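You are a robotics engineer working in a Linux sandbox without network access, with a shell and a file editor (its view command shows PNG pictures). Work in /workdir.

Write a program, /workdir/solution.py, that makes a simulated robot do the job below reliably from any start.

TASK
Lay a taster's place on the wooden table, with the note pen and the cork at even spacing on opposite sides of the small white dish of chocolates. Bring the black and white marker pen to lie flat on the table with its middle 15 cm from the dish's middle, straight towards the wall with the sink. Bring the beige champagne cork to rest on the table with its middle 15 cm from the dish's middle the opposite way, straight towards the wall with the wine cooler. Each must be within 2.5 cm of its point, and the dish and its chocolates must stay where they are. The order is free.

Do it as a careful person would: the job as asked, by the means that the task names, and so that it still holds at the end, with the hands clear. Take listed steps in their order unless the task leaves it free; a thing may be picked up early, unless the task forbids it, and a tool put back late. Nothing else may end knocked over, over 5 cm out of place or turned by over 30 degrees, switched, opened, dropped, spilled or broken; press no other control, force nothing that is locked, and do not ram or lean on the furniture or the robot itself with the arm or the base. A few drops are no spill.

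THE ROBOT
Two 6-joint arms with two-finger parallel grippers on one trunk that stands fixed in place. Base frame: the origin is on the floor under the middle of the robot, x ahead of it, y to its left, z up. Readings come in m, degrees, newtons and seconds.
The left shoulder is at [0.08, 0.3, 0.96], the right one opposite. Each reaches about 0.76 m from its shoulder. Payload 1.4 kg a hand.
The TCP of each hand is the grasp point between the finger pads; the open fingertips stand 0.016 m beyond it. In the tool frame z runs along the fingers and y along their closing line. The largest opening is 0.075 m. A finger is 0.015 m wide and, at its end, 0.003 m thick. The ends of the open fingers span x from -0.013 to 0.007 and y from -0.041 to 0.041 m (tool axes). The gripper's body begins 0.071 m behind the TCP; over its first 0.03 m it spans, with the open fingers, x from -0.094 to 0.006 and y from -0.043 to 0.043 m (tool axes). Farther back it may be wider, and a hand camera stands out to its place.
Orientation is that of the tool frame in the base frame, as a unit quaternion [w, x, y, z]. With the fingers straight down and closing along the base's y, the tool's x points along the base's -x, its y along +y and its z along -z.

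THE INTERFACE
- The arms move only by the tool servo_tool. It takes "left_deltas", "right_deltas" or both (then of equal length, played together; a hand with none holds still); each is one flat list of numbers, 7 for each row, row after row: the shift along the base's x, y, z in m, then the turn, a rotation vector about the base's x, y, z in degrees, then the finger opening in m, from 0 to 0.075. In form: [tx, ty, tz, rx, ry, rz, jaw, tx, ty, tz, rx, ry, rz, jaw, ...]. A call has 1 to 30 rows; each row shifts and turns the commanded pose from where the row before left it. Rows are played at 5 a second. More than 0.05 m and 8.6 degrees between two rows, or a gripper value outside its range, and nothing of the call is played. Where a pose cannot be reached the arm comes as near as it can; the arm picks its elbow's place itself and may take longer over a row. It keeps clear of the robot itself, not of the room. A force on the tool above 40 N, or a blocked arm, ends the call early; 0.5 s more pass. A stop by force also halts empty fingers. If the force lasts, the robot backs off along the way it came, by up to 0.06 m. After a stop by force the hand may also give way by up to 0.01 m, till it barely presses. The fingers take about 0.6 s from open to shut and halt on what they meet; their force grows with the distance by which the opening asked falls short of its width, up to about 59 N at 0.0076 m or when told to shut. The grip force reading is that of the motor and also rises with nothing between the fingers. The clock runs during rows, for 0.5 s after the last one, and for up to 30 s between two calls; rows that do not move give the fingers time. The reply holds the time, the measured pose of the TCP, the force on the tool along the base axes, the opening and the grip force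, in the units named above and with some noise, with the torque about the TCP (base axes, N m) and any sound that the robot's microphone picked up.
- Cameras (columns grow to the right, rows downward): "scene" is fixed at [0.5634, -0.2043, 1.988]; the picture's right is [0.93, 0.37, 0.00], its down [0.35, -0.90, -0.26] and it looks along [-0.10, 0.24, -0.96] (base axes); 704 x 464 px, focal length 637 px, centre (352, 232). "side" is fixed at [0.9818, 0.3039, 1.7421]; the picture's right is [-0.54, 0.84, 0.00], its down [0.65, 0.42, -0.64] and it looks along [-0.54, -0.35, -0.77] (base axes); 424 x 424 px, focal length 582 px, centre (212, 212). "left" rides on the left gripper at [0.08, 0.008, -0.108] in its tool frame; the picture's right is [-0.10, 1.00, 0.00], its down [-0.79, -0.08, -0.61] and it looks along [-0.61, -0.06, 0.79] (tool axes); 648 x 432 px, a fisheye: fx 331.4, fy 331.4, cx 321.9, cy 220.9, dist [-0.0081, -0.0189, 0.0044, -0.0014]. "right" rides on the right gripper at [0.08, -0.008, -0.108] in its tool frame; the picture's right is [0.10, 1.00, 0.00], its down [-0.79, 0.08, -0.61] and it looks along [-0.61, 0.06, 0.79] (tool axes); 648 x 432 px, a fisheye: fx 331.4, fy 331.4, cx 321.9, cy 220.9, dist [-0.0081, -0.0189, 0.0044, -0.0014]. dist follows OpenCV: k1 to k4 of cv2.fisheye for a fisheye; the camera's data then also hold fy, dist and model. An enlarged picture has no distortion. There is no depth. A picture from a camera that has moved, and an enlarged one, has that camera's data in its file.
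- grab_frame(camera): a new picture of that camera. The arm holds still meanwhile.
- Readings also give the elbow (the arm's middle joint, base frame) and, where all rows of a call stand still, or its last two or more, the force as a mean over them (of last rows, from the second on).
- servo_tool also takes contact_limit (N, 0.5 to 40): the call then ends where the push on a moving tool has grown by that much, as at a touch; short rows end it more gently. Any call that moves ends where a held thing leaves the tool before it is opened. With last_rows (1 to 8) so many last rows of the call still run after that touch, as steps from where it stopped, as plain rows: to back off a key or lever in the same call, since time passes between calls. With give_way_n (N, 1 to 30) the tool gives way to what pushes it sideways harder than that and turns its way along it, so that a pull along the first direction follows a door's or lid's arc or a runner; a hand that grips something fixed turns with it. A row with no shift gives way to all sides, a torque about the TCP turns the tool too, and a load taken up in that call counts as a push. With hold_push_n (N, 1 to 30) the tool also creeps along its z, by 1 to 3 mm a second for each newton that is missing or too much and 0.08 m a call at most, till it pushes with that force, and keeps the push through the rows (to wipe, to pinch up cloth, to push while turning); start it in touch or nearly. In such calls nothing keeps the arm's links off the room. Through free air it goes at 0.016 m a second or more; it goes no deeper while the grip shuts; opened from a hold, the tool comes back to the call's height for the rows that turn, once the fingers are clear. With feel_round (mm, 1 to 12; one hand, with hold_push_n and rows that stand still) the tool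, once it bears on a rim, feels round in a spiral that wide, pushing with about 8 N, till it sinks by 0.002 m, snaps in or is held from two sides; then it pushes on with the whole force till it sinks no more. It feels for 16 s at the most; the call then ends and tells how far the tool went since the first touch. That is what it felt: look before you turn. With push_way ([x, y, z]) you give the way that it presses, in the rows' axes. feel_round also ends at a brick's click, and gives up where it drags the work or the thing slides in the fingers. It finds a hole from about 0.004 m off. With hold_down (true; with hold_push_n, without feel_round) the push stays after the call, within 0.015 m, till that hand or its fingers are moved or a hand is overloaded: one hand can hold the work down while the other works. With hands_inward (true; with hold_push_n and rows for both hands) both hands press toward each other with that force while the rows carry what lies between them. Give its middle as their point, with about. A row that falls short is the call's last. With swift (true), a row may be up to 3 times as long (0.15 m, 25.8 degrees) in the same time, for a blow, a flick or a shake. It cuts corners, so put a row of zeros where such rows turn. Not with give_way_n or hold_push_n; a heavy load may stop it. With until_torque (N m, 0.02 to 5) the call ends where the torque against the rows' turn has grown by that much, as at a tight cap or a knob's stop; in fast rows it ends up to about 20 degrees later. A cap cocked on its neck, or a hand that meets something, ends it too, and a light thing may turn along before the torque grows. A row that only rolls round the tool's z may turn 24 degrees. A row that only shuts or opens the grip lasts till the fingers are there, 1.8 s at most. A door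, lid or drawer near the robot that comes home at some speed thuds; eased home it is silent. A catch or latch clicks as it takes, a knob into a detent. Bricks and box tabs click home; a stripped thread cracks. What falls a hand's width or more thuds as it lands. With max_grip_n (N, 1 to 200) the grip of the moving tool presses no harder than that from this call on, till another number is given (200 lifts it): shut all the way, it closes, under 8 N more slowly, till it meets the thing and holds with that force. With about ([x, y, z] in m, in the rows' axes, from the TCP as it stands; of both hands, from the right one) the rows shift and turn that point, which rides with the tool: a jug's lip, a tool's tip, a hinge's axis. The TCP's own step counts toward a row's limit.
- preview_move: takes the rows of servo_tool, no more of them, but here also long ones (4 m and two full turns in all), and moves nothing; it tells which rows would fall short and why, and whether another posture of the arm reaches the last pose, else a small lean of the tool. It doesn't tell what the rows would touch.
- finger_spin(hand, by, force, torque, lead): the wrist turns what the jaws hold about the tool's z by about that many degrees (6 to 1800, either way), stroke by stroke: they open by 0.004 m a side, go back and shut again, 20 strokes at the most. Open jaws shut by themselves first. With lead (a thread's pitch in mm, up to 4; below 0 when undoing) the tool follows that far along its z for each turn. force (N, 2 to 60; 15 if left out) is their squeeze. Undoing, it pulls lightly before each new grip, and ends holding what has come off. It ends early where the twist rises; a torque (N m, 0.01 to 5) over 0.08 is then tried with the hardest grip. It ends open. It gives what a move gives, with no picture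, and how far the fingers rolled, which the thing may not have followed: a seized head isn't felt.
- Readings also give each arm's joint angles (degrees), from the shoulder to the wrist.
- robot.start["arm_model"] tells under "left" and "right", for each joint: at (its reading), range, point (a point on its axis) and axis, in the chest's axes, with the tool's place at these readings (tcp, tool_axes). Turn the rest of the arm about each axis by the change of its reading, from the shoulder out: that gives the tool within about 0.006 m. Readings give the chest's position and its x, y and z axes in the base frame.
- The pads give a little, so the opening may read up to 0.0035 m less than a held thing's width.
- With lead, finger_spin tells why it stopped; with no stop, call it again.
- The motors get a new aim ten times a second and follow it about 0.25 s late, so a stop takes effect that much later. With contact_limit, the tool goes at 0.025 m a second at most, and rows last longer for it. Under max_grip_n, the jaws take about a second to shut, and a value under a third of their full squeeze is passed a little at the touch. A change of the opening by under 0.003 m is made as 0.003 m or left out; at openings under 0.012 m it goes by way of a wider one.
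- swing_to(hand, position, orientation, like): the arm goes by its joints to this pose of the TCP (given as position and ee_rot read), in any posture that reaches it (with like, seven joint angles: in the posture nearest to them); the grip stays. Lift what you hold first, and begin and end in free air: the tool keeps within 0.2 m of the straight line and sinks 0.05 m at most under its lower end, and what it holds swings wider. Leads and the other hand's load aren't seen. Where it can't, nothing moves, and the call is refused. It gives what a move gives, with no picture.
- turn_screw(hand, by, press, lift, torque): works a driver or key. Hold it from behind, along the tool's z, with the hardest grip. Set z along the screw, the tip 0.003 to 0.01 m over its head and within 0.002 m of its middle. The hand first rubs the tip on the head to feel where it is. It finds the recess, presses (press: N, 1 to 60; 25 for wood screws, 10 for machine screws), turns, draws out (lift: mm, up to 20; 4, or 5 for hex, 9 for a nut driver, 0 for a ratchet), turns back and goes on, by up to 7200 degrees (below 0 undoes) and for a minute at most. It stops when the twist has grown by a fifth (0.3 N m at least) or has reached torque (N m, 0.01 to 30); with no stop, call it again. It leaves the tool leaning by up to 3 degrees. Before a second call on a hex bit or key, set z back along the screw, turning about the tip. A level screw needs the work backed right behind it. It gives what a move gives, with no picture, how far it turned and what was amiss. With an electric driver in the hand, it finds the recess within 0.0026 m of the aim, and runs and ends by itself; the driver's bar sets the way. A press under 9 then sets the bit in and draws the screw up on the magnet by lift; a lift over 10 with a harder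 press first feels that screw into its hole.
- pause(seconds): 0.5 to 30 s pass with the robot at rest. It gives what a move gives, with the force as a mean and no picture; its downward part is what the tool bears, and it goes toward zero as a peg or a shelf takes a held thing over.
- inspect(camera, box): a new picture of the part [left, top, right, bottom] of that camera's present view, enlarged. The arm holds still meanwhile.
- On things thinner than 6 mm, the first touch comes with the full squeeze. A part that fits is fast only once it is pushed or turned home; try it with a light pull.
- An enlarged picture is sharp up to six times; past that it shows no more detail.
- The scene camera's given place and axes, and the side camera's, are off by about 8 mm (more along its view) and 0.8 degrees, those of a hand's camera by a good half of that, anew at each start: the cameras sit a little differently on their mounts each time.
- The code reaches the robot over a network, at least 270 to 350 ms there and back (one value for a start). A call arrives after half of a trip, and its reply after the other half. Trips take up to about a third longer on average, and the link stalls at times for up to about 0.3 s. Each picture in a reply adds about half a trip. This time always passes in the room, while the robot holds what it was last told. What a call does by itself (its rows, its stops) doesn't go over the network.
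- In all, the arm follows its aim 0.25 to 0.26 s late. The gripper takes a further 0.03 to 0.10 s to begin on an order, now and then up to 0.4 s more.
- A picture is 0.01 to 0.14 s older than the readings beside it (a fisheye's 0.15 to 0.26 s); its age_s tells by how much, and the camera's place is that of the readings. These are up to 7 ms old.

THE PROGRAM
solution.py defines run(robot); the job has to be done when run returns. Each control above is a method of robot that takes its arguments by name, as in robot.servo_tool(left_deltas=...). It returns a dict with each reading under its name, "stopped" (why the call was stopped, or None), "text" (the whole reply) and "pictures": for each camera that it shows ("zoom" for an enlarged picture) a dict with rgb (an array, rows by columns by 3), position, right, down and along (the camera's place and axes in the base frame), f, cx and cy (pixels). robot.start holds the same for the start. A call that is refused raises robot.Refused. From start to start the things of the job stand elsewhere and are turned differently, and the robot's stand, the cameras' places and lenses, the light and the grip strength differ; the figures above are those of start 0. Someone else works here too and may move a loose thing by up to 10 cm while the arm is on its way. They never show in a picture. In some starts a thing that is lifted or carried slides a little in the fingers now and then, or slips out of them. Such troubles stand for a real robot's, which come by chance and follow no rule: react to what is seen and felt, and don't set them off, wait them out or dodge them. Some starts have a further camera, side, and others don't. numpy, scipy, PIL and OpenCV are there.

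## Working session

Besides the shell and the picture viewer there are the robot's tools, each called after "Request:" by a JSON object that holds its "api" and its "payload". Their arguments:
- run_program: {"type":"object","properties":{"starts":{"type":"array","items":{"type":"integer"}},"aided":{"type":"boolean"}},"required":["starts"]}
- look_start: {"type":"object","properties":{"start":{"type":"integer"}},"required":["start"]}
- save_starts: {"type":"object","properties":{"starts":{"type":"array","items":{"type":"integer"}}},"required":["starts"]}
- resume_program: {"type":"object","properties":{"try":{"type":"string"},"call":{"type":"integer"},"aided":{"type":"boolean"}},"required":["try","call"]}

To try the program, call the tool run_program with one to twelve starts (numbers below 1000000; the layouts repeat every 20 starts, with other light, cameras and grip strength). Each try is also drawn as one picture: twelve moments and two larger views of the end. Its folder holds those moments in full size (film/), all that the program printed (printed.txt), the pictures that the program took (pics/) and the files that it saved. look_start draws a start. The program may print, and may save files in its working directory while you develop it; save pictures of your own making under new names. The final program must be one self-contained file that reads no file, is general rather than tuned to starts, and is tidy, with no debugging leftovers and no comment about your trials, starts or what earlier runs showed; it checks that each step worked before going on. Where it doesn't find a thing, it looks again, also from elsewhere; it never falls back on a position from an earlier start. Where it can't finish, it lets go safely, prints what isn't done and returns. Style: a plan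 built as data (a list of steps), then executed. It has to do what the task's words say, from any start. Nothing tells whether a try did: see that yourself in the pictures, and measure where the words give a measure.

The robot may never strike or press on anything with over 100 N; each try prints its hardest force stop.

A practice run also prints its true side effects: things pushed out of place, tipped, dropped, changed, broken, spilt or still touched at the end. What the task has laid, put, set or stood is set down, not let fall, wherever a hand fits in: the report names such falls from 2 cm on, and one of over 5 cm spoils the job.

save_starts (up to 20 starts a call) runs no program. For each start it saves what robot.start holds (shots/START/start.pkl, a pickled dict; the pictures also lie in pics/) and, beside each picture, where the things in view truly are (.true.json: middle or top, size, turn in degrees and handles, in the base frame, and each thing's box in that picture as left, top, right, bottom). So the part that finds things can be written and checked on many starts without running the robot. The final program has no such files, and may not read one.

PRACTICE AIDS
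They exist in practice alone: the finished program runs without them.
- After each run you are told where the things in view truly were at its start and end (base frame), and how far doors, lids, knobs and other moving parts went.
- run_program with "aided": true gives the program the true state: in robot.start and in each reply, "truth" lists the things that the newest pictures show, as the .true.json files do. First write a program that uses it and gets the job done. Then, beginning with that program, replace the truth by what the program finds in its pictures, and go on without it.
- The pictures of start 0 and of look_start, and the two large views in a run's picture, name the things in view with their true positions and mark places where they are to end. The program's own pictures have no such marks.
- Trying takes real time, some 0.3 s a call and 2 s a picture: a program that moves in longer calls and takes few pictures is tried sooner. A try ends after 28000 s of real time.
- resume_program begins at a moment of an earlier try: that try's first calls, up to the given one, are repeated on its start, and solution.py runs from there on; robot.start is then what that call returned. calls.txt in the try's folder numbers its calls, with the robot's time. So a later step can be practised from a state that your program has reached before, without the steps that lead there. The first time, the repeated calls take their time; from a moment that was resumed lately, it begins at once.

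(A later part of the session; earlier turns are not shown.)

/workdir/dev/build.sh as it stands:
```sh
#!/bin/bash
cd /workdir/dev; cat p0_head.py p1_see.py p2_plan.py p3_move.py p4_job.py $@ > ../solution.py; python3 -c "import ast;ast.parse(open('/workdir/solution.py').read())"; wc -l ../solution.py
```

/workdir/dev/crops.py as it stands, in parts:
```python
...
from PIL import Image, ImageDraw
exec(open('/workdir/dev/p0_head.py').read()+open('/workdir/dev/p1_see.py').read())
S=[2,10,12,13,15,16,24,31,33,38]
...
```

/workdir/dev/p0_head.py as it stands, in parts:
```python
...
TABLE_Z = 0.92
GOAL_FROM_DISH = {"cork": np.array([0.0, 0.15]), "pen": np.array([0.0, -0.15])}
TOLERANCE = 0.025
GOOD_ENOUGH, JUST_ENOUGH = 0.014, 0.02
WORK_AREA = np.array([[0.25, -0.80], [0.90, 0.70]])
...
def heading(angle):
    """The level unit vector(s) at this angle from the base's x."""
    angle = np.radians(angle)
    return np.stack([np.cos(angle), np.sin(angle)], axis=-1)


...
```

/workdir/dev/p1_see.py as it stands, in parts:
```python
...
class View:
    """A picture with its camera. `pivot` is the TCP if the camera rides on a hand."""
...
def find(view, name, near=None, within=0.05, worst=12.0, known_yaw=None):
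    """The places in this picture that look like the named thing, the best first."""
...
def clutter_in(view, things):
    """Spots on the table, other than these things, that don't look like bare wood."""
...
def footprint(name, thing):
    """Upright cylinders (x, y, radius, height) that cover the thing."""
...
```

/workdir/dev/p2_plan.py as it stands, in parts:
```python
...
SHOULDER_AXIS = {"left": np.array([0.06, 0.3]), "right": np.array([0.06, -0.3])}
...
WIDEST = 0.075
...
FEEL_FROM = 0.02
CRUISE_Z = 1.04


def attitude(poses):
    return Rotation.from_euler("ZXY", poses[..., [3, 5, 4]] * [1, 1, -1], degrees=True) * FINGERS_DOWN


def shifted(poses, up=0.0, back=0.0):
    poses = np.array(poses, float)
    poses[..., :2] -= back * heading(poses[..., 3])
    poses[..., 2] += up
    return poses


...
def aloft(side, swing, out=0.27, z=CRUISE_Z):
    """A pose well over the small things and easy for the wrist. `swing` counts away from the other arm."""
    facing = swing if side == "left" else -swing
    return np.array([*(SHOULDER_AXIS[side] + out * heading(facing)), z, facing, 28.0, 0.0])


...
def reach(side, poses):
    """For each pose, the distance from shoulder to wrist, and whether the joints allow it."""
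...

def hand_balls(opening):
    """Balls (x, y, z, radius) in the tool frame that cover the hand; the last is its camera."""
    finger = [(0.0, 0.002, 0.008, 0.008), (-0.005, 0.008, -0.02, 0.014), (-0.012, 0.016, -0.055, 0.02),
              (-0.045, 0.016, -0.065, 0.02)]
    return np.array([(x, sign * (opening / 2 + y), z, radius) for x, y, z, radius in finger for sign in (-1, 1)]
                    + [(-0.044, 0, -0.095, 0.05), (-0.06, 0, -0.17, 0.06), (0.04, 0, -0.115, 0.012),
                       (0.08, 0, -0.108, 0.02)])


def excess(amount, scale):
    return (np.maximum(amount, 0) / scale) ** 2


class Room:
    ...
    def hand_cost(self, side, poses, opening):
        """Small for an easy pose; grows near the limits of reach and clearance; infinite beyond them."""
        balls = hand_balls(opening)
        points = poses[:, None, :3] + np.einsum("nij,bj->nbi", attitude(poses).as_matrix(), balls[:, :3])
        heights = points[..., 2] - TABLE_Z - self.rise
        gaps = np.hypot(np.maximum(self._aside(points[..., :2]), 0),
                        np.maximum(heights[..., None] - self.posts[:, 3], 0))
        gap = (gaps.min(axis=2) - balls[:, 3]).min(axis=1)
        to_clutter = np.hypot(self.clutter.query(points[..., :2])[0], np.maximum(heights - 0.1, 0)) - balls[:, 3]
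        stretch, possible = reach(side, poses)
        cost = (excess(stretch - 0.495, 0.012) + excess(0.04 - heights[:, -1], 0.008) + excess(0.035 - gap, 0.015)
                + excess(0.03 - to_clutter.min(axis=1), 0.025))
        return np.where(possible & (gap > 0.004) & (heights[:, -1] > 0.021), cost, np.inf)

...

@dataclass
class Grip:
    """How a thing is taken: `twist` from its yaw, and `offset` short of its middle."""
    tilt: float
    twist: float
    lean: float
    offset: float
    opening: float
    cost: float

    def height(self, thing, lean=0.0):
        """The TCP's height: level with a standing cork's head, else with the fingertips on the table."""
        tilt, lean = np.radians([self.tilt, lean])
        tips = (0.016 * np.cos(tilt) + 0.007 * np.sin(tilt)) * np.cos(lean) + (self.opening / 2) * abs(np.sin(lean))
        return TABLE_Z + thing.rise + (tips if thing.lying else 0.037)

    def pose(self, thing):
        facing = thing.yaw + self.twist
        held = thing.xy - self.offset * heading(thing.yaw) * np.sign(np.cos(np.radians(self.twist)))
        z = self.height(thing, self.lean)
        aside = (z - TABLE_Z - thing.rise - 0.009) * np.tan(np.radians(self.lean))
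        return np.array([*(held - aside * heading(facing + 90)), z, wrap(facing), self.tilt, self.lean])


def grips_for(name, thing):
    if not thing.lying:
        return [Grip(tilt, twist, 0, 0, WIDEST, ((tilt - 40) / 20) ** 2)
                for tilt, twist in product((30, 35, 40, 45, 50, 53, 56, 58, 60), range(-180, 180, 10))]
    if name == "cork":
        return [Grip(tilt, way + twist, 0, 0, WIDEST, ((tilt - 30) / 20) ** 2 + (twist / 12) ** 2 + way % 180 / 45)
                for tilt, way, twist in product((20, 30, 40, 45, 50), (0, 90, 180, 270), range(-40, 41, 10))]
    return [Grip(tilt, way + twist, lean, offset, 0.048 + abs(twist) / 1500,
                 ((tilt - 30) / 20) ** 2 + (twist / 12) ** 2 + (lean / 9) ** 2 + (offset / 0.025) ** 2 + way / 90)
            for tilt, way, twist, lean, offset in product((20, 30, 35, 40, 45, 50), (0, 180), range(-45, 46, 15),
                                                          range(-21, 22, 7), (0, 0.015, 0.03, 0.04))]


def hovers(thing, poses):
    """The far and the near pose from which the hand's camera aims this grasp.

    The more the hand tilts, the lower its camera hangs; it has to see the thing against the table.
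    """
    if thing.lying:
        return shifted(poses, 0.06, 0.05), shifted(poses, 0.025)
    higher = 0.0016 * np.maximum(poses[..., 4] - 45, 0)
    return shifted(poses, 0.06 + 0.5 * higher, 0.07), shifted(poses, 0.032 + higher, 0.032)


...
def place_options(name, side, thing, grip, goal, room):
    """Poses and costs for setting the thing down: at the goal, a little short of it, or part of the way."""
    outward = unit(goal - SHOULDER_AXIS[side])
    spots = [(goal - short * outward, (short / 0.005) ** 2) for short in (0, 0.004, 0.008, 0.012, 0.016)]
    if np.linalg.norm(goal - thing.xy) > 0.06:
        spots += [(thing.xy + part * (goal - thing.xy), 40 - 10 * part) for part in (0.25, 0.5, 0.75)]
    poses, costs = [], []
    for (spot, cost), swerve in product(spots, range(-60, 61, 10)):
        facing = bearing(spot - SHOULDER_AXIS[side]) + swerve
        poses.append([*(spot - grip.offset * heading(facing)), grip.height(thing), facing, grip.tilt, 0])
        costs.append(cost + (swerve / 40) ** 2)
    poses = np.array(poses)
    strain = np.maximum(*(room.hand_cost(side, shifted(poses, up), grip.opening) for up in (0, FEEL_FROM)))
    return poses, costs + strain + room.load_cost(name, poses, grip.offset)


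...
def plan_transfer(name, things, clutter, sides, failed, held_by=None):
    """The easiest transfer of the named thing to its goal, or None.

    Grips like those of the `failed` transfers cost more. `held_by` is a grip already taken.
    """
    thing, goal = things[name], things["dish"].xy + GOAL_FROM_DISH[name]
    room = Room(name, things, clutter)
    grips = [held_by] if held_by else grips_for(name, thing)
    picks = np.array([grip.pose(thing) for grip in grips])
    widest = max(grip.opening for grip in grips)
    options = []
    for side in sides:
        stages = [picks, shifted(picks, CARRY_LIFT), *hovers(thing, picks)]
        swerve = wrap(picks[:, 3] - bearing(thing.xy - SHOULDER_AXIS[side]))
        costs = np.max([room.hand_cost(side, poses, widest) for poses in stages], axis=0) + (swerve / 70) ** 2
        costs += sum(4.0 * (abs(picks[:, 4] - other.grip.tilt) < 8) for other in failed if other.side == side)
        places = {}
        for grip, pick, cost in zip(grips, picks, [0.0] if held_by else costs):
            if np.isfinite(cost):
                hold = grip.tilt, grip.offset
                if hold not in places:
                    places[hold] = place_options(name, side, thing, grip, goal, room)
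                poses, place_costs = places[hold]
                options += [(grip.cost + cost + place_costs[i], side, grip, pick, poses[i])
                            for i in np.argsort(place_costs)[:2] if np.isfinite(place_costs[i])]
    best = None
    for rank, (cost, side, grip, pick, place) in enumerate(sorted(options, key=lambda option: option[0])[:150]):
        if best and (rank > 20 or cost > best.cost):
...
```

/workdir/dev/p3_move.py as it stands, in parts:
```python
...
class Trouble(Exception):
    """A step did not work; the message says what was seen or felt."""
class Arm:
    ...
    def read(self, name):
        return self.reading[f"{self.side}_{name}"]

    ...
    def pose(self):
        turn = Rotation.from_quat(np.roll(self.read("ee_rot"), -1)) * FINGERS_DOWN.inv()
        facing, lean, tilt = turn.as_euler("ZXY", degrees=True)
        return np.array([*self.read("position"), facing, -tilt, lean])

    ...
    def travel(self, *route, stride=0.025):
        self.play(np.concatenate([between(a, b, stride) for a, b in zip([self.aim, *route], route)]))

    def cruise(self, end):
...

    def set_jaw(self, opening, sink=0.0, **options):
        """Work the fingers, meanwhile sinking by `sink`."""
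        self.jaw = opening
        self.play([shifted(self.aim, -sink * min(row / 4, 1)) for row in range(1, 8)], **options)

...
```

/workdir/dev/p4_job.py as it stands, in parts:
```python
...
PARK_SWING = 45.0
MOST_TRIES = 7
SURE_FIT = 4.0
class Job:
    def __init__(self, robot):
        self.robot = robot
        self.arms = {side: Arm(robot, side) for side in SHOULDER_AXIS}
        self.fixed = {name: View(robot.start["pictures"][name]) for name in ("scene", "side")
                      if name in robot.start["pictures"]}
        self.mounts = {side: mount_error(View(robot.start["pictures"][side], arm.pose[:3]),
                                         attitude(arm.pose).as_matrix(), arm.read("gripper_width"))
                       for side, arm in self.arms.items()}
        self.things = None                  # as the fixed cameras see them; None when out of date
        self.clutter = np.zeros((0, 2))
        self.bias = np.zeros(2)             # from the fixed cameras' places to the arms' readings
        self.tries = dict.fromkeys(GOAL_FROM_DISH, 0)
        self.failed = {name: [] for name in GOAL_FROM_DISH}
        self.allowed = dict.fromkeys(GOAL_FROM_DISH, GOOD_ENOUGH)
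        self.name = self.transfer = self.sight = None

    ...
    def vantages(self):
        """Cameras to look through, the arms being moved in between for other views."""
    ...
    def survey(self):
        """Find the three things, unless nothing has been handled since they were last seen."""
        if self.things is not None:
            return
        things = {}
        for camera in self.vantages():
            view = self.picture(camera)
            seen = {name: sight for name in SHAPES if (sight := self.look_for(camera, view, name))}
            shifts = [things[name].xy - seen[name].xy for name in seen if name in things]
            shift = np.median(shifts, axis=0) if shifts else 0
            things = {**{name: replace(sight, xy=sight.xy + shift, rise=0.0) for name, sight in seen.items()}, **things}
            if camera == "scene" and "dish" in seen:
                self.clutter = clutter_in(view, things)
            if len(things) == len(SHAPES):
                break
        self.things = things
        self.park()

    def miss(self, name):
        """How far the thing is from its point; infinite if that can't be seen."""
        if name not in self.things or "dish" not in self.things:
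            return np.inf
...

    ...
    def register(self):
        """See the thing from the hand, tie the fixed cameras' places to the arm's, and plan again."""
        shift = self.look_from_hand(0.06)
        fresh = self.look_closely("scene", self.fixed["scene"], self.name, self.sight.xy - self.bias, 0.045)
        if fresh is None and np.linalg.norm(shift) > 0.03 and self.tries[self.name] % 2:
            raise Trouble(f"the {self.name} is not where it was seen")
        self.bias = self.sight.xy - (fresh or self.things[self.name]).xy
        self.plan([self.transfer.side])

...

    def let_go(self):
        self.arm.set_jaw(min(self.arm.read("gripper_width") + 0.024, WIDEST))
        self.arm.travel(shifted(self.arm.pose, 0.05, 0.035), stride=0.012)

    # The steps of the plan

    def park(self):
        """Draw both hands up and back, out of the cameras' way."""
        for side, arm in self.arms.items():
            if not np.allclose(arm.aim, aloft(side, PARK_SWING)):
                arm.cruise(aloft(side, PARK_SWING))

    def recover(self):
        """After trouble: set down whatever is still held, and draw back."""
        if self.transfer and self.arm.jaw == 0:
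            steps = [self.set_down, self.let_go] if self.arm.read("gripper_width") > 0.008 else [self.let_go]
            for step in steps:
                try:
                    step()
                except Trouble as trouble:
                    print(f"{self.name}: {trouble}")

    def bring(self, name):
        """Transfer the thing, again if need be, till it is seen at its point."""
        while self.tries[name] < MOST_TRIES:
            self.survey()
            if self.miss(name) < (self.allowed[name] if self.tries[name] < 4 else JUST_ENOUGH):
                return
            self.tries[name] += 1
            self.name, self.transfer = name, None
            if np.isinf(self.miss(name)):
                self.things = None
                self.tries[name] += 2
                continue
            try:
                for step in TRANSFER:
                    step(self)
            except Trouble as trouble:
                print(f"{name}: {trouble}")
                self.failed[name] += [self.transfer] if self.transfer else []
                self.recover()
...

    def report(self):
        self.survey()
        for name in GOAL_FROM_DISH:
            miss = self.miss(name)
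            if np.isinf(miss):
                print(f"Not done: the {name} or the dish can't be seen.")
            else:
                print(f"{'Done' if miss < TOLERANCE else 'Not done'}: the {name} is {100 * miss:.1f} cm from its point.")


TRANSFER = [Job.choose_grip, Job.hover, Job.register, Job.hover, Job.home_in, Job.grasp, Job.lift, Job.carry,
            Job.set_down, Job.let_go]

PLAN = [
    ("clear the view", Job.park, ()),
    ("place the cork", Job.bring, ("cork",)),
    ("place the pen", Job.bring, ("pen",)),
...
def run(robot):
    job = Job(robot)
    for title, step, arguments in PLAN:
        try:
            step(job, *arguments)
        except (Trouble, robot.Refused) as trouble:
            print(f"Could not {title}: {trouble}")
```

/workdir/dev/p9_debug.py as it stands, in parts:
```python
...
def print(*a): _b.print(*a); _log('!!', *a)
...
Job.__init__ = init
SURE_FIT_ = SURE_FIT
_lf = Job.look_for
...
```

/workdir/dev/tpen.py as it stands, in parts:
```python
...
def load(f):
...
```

```bash
cd /workdir && cat dev/tplan.py; grep -n -B6 -A8 "left the tool" runs/009_start2/printed.txt | cut -c1-200 | head -40
```

```text
import pickle, json, sys, time, numpy as np
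from PIL import Image, ImageDraw
exec(''.join(open('/workdir/dev/'+f).read() for f in ['p0_head.py','p1_see.py','p2_plan.py']))
N={'pen':'marker pen','cork':'champagne cork','dish':'small dish'}
M=Image.new('RGB',(5*352,4*232))
for s in range(20):
    d=pickle.load(open(f'/workdir/shots/{s}/start.pkl','rb'))
    v=View(d['pictures']['scene']); th={n:find(v,n,worst=30)[0] for n in N}
    cl=clutter_in(v,th)
    im=Image.fromarray(d['pictures']['scene']['rgb']); D=ImageDraw.Draw(im)
    for p in v.pixels(np.c_[cl,np.full(len(cl),0.94)]): D.rectangle([p[0]-1,p[1]-1,p[0]+1,p[1]+1],fill='cyan')
    M.paste(im.resize((352,232)),(352*(s%5),232*(s//5)))
    T={o['name']:o for o in json.load(open(f'/workdir/shots/{s}/pics/000_scene.true.json'))['things']}
    for n in N: th[n].xy=np.array(T[N[n]]['centre'][:2]); th[n].rise=0.005
    line=f'{s:2d}'
    for n in ['cork','pen']:
        t=time.time(); p=plan_transfer(n,th,cl,('left','right'),[]); g=p.grip; goal=th['dish'].xy+GOAL_FROM_DISH[n]
        short=np.linalg.norm(p.place[:2]+g.offset*heading(p.place[3])-goal)
        line+=f' | {n} {p.side[0]} c{p.cost:4.1f} tilt{g.tilt} az{g.pose(th[n])[3]:4.0f}>{p.place[3]:3.0f} '+(f'tw{g.twist:3d} ln{g.lean:3d} off{g.offset:.3f}' if n=='pen' else '')+f' short{short*1000:3.0f} via{len(p.route)-2} {time.time()-t:.1f}s'
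        th[n].xy=goal
    print(line)
M.save('/tmp/a.png')
d=pickle.load(open(f'/workdir/shots/18/start.pkl','rb')); v=View(d['pictures']['scene']); print('cooler',v.on_level(v.rays([[76,58],[5,118]]),-0.92)+[0,0.35,0])
d=pickle.load(open(f'/workdir/shots/11/start.pkl','rb')); v=View(d['pictures']['scene']); print('sink',v.on_level(v.rays([[690,120],[520,22]]),-0.92)+[0,0.30,0])
70-    t80.0 r n3 at [0.4646, -0.4508, 0.9373] [-70.0, 35.4, 0.4] lag [0.1, 0.4, 5.8] Fz 2.71 w 0.0485 g 0.0  
71-    t81.4 r n3 at [0.4647, -0.4508, 0.9372] [-70.0, 35.4, 0.4] lag [0.2, 0.4, 8.7] Fz 4.61 w 0.0485 g 0.2  
72-    t82.8 r n3 at [0.4646, -0.4512, 0.9369] [-70.1, 35.8, 0.1] lag [0.1, 0.0, 11.4] Fz 7.56 w 0.0485 g 0.3  
73-    t83.9 r n1 at [0.4645, -0.4511, 0.9372] [-70.0, 35.8, 0.1] lag [0.0, 0.1, 6.1] Fz 2.0 w 0.0485 g 0.0  
74-    t87.7 r n7 at [0.4634, -0.4522, 0.937] [-70.2, 35.8, -0.1] lag [-1.1, -1.0, 5.9] Fz 1.97 w 0.0159 g 25.8  
75-  step lift pen
76:    t89.8 r n3 at [0.4625, -0.4502, 0.9619] [-70.3, 34.9, -0.6] lag [0.0, 0.0, 0.0] Fz 0.1 w 0.0 g 5.4 stopped in row 3 (right hand): the held thing left the tool; the commanded pose is now the mea
77:pen: stopped in row 3 (right hand): the held thing left the tool; the commanded pose is now the measured one
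78-    t92.3 r n7 at [0.4625, -0.4502, 0.9619] [-70.1, 35.0, -0.6] lag [0.0, 0.0, 0.0] Fz 0.24 w 0.0241 g 0.0  
79-    t94.3 r n6 at [0.4503, -0.4182, 1.0044] [-70.0, 34.1, -1.5] lag [-0.3, -0.9, -7.5] Fz -2.8 w 0.0241 g 0.1  
80-    t98.7 r n18 at [0.2522, -0.4916, 1.0407] [-45.0, 28.2, -0.2] lag [1.3, -0.7, 0.7] Fz -1.1 w 0.0241 g 0.1  
81-   look scene dish near [0.563, -0.2483] -> xy[0.5628, -0.2482] yaw128 up rise0 m0.6 tcp 
82-   look scene cork near [0.5625, -0.0983] -> xy[0.5621, -0.0977] yaw147 up rise0 m0.5 tcp 
83-   look scene pen near [0.4577, -0.4306] -> xy[0.4575, -0.4298] yaw-70 lying rise-0 m0.9 tcp 
84-  step choose_grip pen
85-   plan pen ('right', Grip(tilt=30, twist=0, lean=0, offset=0, opening=0.048, cost=0.0), [0.5696, -0.4181, 0.9374, -33.1612, 30.0, 0.0], 2, np.float64(1.3))
```

```bash
cd /workdir && cat > dev/tmc.py <<'E'
import pickle, json, sys, time, numpy as np
exec(''.join(open('/workdir/dev/'+f).read() for f in ['p0_head.py','p1_see.py','p2_plan.py']))
N={'pen':'marker pen','cork':'champagne cork','dish':'small dish'}
mode=sys.argv[1]; rng=np.random.default_rng(1); tot=bad=0
for s in range(20):
    d=pickle.load(open(f'/workdir/shots/{s}/start.pkl','rb'))
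    v=View(d['pictures']['scene']); th={n:find(v,n,worst=30)[0] for n in N}
    cl=clutter_in(v,th)
    TT=json.load(open(f'/workdir/shots/{s}/pics/000_scene.true.json'))['things']; T={o['name']:o for o in TT}
    for n in N: th[n].xy=np.array(T[N[n]]['centre'][:2]); th[n].rise=0.003
    edge=T['tasting table']['centre'][0]-0.35 if 'centre' in T['tasting table'] else T['tasting table']['top'][0]-0.35
    for k in range(int(sys.argv[2])):
        n='pen' if mode.startswith('pen') else 'cork'
        t={m:replace(x) for m,x in th.items()}
        if n=='pen': t['cork'].xy=t['dish'].xy+GOAL_FROM_DISH['cork']
        while True:
            dxy=rng.uniform(0.04,0.1)*heading(rng.uniform(0,360)); t[n].xy=th[n].xy+dxy
            if mode=='corkl': t[n].lying=True; t[n].yaw=rng.uniform(-180,180)
            if mode=='corkg': t[n].lying=True; t[n].yaw=rng.uniform(-180,180); t[n].xy=t['dish'].xy+GOAL_FROM_DISH[n]+0.4*dxy
            if mode=='peng': t[n].yaw=rng.uniform(-40,40); t[n].xy=t['dish'].xy+GOAL_FROM_DISH[n]+0.35*dxy
            if mode=='pen': t[n].yaw=-70+rng.uniform(-30,30)
            fp=np.array(footprint(n,t[n]))
            if fp[:,0].min()>edge+0.005 and (np.linalg.norm(fp[:,:2]-t['dish'].xy,axis=1)-fp[:,2]).min()>0.08: break
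        p=plan_transfer(n,t,cl,('left','right'),[]); tot+=1
        if p is None or p.shortfall>0.013:
            bad+=1; print(s,n,t[n].xy.round(3),round(t[n].yaw),'dishgap',((np.linalg.norm(fp[:,:2]-t['dish'].xy,axis=1)-fp[:,2]).min()-0.072).round(3),'reach',min(np.linalg.norm(t[n].xy-a) for a in SHOULDER_AXIS.values()).round(3),None if p is None else (p.side,round(p.shortfall,3),p.grip.tilt))
print(mode,bad,'of',tot)
E
(python3 dev/tmc.py cork 8; python3 dev/tmc.py corkl 6; python3 dev/tmc.py corkg 4) > /tmp/m1.txt 2>&1 & (python3 dev/tmc.py pen 8;  python3 dev/tmc.py peng 4) > /tmp/m2.txt 2>&1; wait; cat /tmp/m1.txt /tmp/m2.txt
```

```text
cork 0 of 160
3 cork [ 0.622 -0.096] 52 dishgap 0.089 reach 0.598 ('right', np.float64(0.075), 45)
3 cork [ 0.609 -0.17 ] -79 dishgap 0.043 reach 0.564 ('right', np.float64(0.098), 40)
3 cork [ 0.532 -0.14 ] 110 dishgap 0.124 reach 0.499 ('right', np.float64(0.097), 40)
3 cork [ 0.623 -0.02 ] -6 dishgap 0.157 reach 0.629 ('right', np.float64(0.098), 50)
3 cork [ 0.483 -0.055] 32 dishgap 0.213 reach 0.489 ('right', np.float64(0.122), 40)
3 cork [ 0.547 -0.136] 151 dishgap 0.114 reach 0.514 ('right', np.float64(0.089), 45)
corkl 6 of 120
3 cork [ 0.705 -0.108] -15 dishgap 0.05 reach 0.673 None
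3 cork [ 0.711 -0.119] 127 dishgap 0.039 reach 0.676 None
3 cork [ 0.72  -0.075] 122 dishgap 0.082 reach 0.697 None
3 cork [ 0.694 -0.107] 91 dishgap 0.053 reach 0.663 None
4 cork [0.686 0.111] -10 dishgap 0.029 reach 0.654 None
6 cork [0.72  0.125] 58 dishgap 0.031 reach 0.683 None
6 cork [0.696 0.127] -104 dishgap 0.03 reach 0.659 None
11 cork [ 0.665 -0.203] 105 dishgap 0.013 reach 0.613 None
12 cork [0.694 0.128] -74 dishgap 0.025 reach 0.657 None
12 cork [0.714 0.181] 84 dishgap 0.079 reach 0.665 None
19 cork [ 0.679 -0.067] -111 dishgap 0.067 reach 0.661 None
19 cork [ 0.682 -0.119] 62 dishgap 0.015 reach 0.648 None
19 cork [ 0.705 -0.096] -172 dishgap 0.042 reach 0.676 None
corkg 13 of 80
pen 0 of 160
peng 0 of 80
```

```bash
cd /workdir && python3 - <<'E'
p=open('dev/p2_plan.py').read()
old=p[p.index('def hand_balls'):p.index('def excess')]
p=p.replace(old,'')
p=p.replace('''CRUISE_Z = 1.04
''','''CRUISE_Z = 1.04

# Balls (x, y, z, radius) in the tool frame that cover the shut hand; the last is its camera.
FINGER_BALLS = np.array([(0.0, 0.002, 0.008, 0.008), (-0.005, 0.008, -0.02, 0.014), (-0.012, 0.016, -0.055, 0.02),
                         (-0.045, 0.016, -0.065, 0.02)])
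HAND_BALLS = np.array([*FINGER_BALLS, *FINGER_BALLS * [1, -1, 1, 1], (-0.044, 0, -0.095, 0.05), (-0.06, 0, -0.17, 0.06),
                       (0.04, 0, -0.115, 0.012), (0.08, 0, -0.108, 0.02)])
''')
p=p.replace('''        balls = hand_balls(opening)
        points = poses[:, None, :3] + np.einsum("nij,bj->nbi", attitude(poses).as_matrix(), balls[:, :3])
''','''        centres, radii = HAND_BALLS[:, :3], HAND_BALLS[:, 3]
        centres = centres + np.sign(centres) * [0, 0.5, 0] * np.reshape(opening, (-1, 1, 1))
        points = poses[:, None, :3] + centres @ attitude(poses).inv().as_matrix()
''').replace('balls[:, 3]','radii')
old=p[p.index('@dataclass\nclass Grip'):p.index('    def height(self')]
p=p.replace(old,'''@dataclass
class Grip:
    """How a thing is taken. It ends up in the fingers as if they faced `way` from its yaw, with its
    middle `offset` ahead of the TCP; they may come down `twist` off that and turn it as they shut."""
    way: float
    tilt: float
    opening: float
    cost: float
    twist: float = 0.0
    lean: float = 0.0
    offset: float = 0.0

''')
p=p.replace('''        facing = thing.yaw + self.twist
        held = thing.xy - self.offset * heading(thing.yaw) * np.sign(np.cos(np.radians(self.twist)))
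''','''        facing = thing.yaw + self.way + self.twist
        held = thing.xy - self.offset * heading(thing.yaw + self.way)
''')
old=p[p.index('def grips_for'):p.index('def hovers')]
p=p.replace(old,'''def grips_for(name, thing):
    if not thing.lying:
        return [Grip(way, tilt, WIDEST, ((tilt - 40) / 20) ** 2)
                for way, tilt in product(range(-180, 180, 10), (30, 35, 40, 45, 50, 53, 56, 58, 60))]
    if name == "cork":
        holds = [(way, 0.056, way / 180, offset) for way in (0, 180) for offset in (0, 0.008, 0.016)]
        holds += [(way, 0.072, 2.0, offset) for way in (90, 270) for offset in (0, 0.008)]
        leans = (0,)
    else:
        holds = [(way, 0.048, way / 90, offset) for way in (0, 180) for offset in (0, 0.015, 0.03, 0.04)]
        leans = range(-21, 22, 7)
    return [Grip(way, tilt, min(opening + abs(twist) / 1500, WIDEST),
                 cost + ((tilt - 30) / 20) ** 2 + (twist / 12) ** 2 + (lean / 9) ** 2 + (offset / 0.025) ** 2,
                 twist, lean, offset)
            for (way, opening, cost, offset), tilt, twist, lean
            in product(holds, (20, 30, 35, 40, 45, 50), range(-45, 46, 15), leans)]


''')
p=p.replace('widest = max(grip.opening for grip in grips)','openings = [grip.opening for grip in grips]').replace('poses, widest)','poses, openings)')
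p=p.replace('for short in (0, 0.004, 0.008, 0.012, 0.016)]','for short in np.arange(0, 0.021, 0.004)]')
p=p.replace('hold = grip.tilt, grip.offset','hold = grip.tilt, grip.offset')
p=p.replace('room.hand_cost(side, shifted(poses, up), grip.opening)','room.hand_cost(side, shifted(poses, up), 0.055)')
open('dev/p2_plan.py','w').write(p)
E
python3 dev/tplan.py 2>&1 | cut -c1-220 | head -20
(python3 dev/tmc.py corkl 6; ) > /tmp/m1.txt 2>&1 & (python3 dev/tmc.py corkg 4) > /tmp/m2.txt 2>&1; wait; cat /tmp/m1.txt /tmp/m2.txt
```

```text
 0 | cork l c 0.5 tilt50 az -23>-12  short  0 via0 0.1s | pen r c 6.7 tilt45 az -56> 16 tw 15 ln 14 off0.015 short  0 via0 0.4s
 1 | cork l c 0.6 tilt50 az -32>-19  short  0 via0 0.2s | pen r c 3.8 tilt40 az -55> 10 tw 15 ln  7 off0.000 short  0 via0 0.3s
 2 | cork r c 0.2 tilt40 az  28> 20  short  0 via0 0.2s | pen r c 0.9 tilt30 az -71>-23 tw  0 ln  0 off0.000 short  0 via0 0.4s
 3 | cork r c13.2 tilt60 az  20> 16  short  4 via0 0.1s | pen r c 6.4 tilt45 az -70> -9 tw  0 ln  0 off0.040 short  4 via0 0.3s
 4 | cork l c 0.6 tilt50 az -31>-15  short  0 via1 0.1s | pen r c 3.8 tilt45 az -54> 13 tw 15 ln  0 off0.000 short  0 via0 0.3s
 5 | cork l c 0.4 tilt40 az -20> -2  short  0 via0 0.2s | pen l c 5.1 tilt45 az -69>-19 tw  0 ln  0 off0.040 short  0 via0 0.4s
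 6 | cork l c 1.7 tilt53 az  -8>-13  short  0 via0 0.1s | pen r c 9.3 tilt45 az -55> 13 tw 15 ln 14 off0.030 short  0 via0 0.4s
 7 | cork l c 0.3 tilt40 az -21>-20  short  0 via0 0.2s | pen r c 3.0 tilt30 az -55> 11 tw 15 ln  0 off0.000 short  0 via0 0.6s
 8 | cork l c 1.2 tilt53 az  26>-14  short  0 via0 0.1s | pen r c 6.5 tilt45 az  95> 13 tw-15 ln  0 off0.015 short  0 via1 0.4s
 9 | cork l c 0.5 tilt40 az  -4> -4  short  0 via0 0.2s | pen r c 6.2 tilt45 az -54> 25 tw 15 ln  7 off0.000 short  4 via0 0.4s
10 | cork r c 0.2 tilt40 az  29> 20  short  0 via0 0.1s | pen r c 1.0 tilt30 az -70>-21 tw  0 ln  0 off0.000 short  0 via0 0.3s
11 | cork r c 0.6 tilt50 az  15> 13  short  0 via0 0.2s | pen r c 2.9 tilt45 az -70>-15 tw  0 ln  0 off0.000 short  0 via0 0.3s
12 | cork l c 1.0 tilt53 az -17>-13  short  0 via0 0.1s | pen r c10.8 tilt45 az -56> 14 tw 15 ln 14 off0.015 short  4 via0 0.3s
13 | cork l c 1.7 tilt40 az  39> -4  short  0 via0 0.2s | pen l c 4.0 tilt45 az -70>-21 tw  0 ln  0 off0.030 short  0 via0 0.4s
14 | cork l c 0.5 tilt50 az -14> -9  short  0 via0 0.1s | pen r c 9.6 tilt45 az -55> 18 tw 15 ln 14 off0.030 short  0 via0 0.4s
15 | cork l c 0.5 tilt40 az   6> -5  short  0 via0 0.1s | pen l c 4.1 tilt45 az -71>-23 tw  0 ln  0 off0.030 short  0 via0 0.4s
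16 | cork r c 0.2 tilt40 az  21> 19  short  0 via0 0.2s | pen r c 0.7 tilt30 az -70>-26 tw  0 ln  0 off0.000 short  0 via0 0.3s
17 | cork r c 0.2 tilt40 az  21> 19  short  0 via0 0.1s | pen r c 0.9 tilt30 az -70>-24 tw  0 ln  0 off0.000 short  0 via0 0.3s
18 | cork r c 0.4 tilt40 az  -3> 17  short  0 via1 0.1s | pen r c 1.4 tilt35 az -70>-25 tw  0 ln  0 off0.000 short  0 via0 0.3s
19 | cork r c 1.5 tilt53 az  29> 20  short  0 via0 0.1s | pen r c 2.3 tilt45 az -70> -8 tw  0 ln  0 off0.000 short  0 via0 0.3s
3 cork [ 0.622 -0.096] 52 dishgap 0.089 reach 0.598 ('right', np.float64(0.05), 45)
3 cork [ 0.609 -0.17 ] -79 dishgap 0.043 reach 0.564 ('right', np.float64(0.065), 45)
3 cork [ 0.532 -0.14 ] 110 dishgap 0.124 reach 0.499 ('right', np.float64(0.097), 40)
3 cork [ 0.623 -0.02 ] -6 dishgap 0.157 reach 0.629 ('right', np.float64(0.098), 45)
3 cork [ 0.483 -0.055] 32 dishgap 0.213 reach 0.489 ('right', np.float64(0.061), 45)
3 cork [ 0.547 -0.136] 151 dishgap 0.114 reach 0.514 ('right', np.float64(0.089), 40)
corkl 6 of 120
3 cork [ 0.705 -0.108] -15 dishgap 0.05 reach 0.673 None
3 cork [ 0.711 -0.119] 127 dishgap 0.039 reach 0.676 None
3 cork [ 0.72  -0.075] 122 dishgap 0.082 reach 0.697 None
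3 cork [ 0.694 -0.107] 91 dishgap 0.053 reach 0.663 None
6 cork [0.72  0.125] 58 dishgap 0.031 reach 0.683 None
6 cork [0.696 0.127] -104 dishgap 0.03 reach 0.659 None
11 cork [ 0.665 -0.203] 105 dishgap 0.013 reach 0.613 None
12 cork [0.694 0.128] -74 dishgap 0.025 reach 0.657 None
12 cork [0.714 0.181] 84 dishgap 0.079 reach 0.665 None
19 cork [ 0.679 -0.067] -111 dishgap 0.067 reach 0.661 None
19 cork [ 0.682 -0.119] 62 dishgap 0.015 reach 0.648 None
19 cork [ 0.705 -0.096] -172 dishgap 0.042 reach 0.676 None
corkg 12 of 80
```

```bash
cd /workdir && python3 - <<'E'
exec(''.join(open('/workdir/dev/'+f).read() for f in ['p0_head.py','p1_see.py','p2_plan.py']))
for tilt in (30,40,45,50,53,56,60):
    line=f'{tilt} cam {0.108*np.cos(np.radians(tilt))-0.08*np.sin(np.radians(tilt)):.3f}'
    for z in (0.936,0.96,0.99):
      for sw in (0,30):
        r=np.arange(0.3,0.8,0.001); P=np.array([[0.06+x,-0.3,z,sw,tilt,0] for x in r]); ok=reach('right',P)[1]
        line+=f' | z{z} sw{sw} {r[ok].max():.3f}'
    print(line)
E
```

```text
30 cam 0.054 | z0.936 sw0 0.572 | z0.936 sw30 0.559 | z0.96 sw0 0.560 | z0.96 sw30 0.548 | z0.99 sw0 0.544 | z0.99 sw30 0.531
40 cam 0.031 | z0.936 sw0 0.618 | z0.936 sw30 0.600 | z0.96 sw0 0.607 | z0.96 sw30 0.589 | z0.99 sw0 0.593 | z0.99 sw30 0.574
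45 cam 0.020 | z0.936 sw0 0.640 | z0.936 sw30 0.620 | z0.96 sw0 0.630 | z0.96 sw30 0.610 | z0.99 sw0 0.617 | z0.99 sw30 0.595
50 cam 0.008 | z0.936 sw0 0.661 | z0.936 sw30 0.639 | z0.96 sw0 0.653 | z0.96 sw30 0.630 | z0.99 sw0 0.640 | z0.99 sw30 0.616
53 cam 0.001 | z0.936 sw0 0.674 | z0.936 sw30 0.650 | z0.96 sw0 0.666 | z0.96 sw30 0.642 | z0.99 sw0 0.653 | z0.99 sw30 0.629
56 cam -0.006 | z0.936 sw0 0.686 | z0.936 sw30 0.661 | z0.96 sw0 0.678 | z0.96 sw30 0.653 | z0.99 sw0 0.666 | z0.99 sw30 0.641
60 cam -0.015 | z0.936 sw0 0.701 | z0.936 sw30 0.676 | z0.96 sw0 0.694 | z0.96 sw30 0.668 | z0.99 sw0 0.683 | z0.99 sw30 0.657
```

```bash
cd /workdir && python3 - <<'E'
p=open('dev/p3_move.py').read()
p=p.replace('''    def set_jaw(self''','''    def withdraw(self):
        """Draw the fingers up and back from the table, without turning them."""
        rise = TABLE_Z + 0.088 - self.pose[2]
        if rise > 0.01:
            self.travel(shifted(self.pose, rise, 0.7 * rise), stride=0.012)

    def set_jaw(self''')
open('dev/p3_move.py','w').write(p)
p=open('dev/p4_job.py').read()
old=p[p.index('    def let_go'):p.index('    def report')]
p=p.replace(old,'''    def let_go(self):
        self.arm.set_jaw(min(self.arm.read("gripper_width") + 0.024, WIDEST))

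    def withdraw(self):
        self.arm.withdraw()

    def recover(self):
        """After trouble: set down whatever is still held, and draw back."""
        shut = self.arm.jaw == 0
        holding = shut and self.arm.read("gripper_width") > 0.008
        for step, needed in ((self.set_down, holding), (self.let_go, shut), (self.withdraw, True)):
            try:
                if needed:
                    step()
            except self.troubles as trouble:
                print(f"{self.name}: {trouble}")

    # The steps of the plan

    def park(self):
        """Draw both hands up and back, out of the cameras' way."""
        for side, arm in self.arms.items():
            if not np.allclose(arm.aim, aloft(side, PARK_SWING)):
                arm.cruise(aloft(side, PARK_SWING))

    def bring(self, name):
        """Transfer the thing, again if need be, till it is seen at its point."""
        for attempt in range(MOST_TRIES):
            self.survey()
            if np.isinf(self.miss(name)):
                self.things = None
                raise Trouble(f"the {name} or the dish can't be seen")
            if self.miss(name) < (self.allowed[name] if attempt < 3 else JUST_ENOUGH):
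                return
            self.name, self.transfer = name, None
            try:
                for step in TRANSFER:
                    step(self)
            except self.troubles as trouble:
                print(f"{name}: {trouble}")
                if self.transfer is None:
                    return
                self.failed[name].append(self.transfer)
                self.recover()
            finally:
                self.things = None

''')
p=p.replace('''        things = {}
        for camera in self.vantages():''','''        self.park()
        things = {}
        for camera in self.vantages():''')
p=p.replace('''        self.tries = dict.fromkeys(GOAL_FROM_DISH, 0)
''','')
p=p.replace('''        self.robot = robot
        self.arms''','''        self.robot = robot
        self.troubles = (Trouble, robot.Refused)
        self.arms''')
p=p.replace('and self.tries[self.name] % 2:','and len(self.failed[self.name]) % 2 == 0:')
p=p.replace('MOST_TRIES = 7','MOST_TRIES = 5')
p=p.replace('Job.set_down, Job.let_go]','Job.set_down, Job.let_go, Job.withdraw]')
p=p.replace('except (Trouble, robot.Refused) as trouble','except job.troubles as trouble')
p=p.replace('''    ("clear the view", Job.park, ()),
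''','''    ("look over the table", Job.survey, ()),
''')
open('dev/p4_job.py','w').write(p)
p=open('dev/p0_head.py').read()
p=p.replace('0.014, 0.02','0.016, 0.02')
open('dev/p0_head.py','w').write(p)
p=open('dev/p9_debug.py').read()
p=p[:p.index('SURE_FIT_ = ')]
open('dev/p9_debug.py','w').write(p)
E
dev/build.sh p9_debug.py; sed -n '/^class Job/,$p' dev/p4_job.py | head -5
```

```text
994 ../solution.py
class Job:
    def __init__(self, robot):
        self.robot = robot
        self.troubles = (Trouble, robot.Refused)
        self.arms = {side: Arm(robot, side) for side in SHOULDER_AXIS}
```

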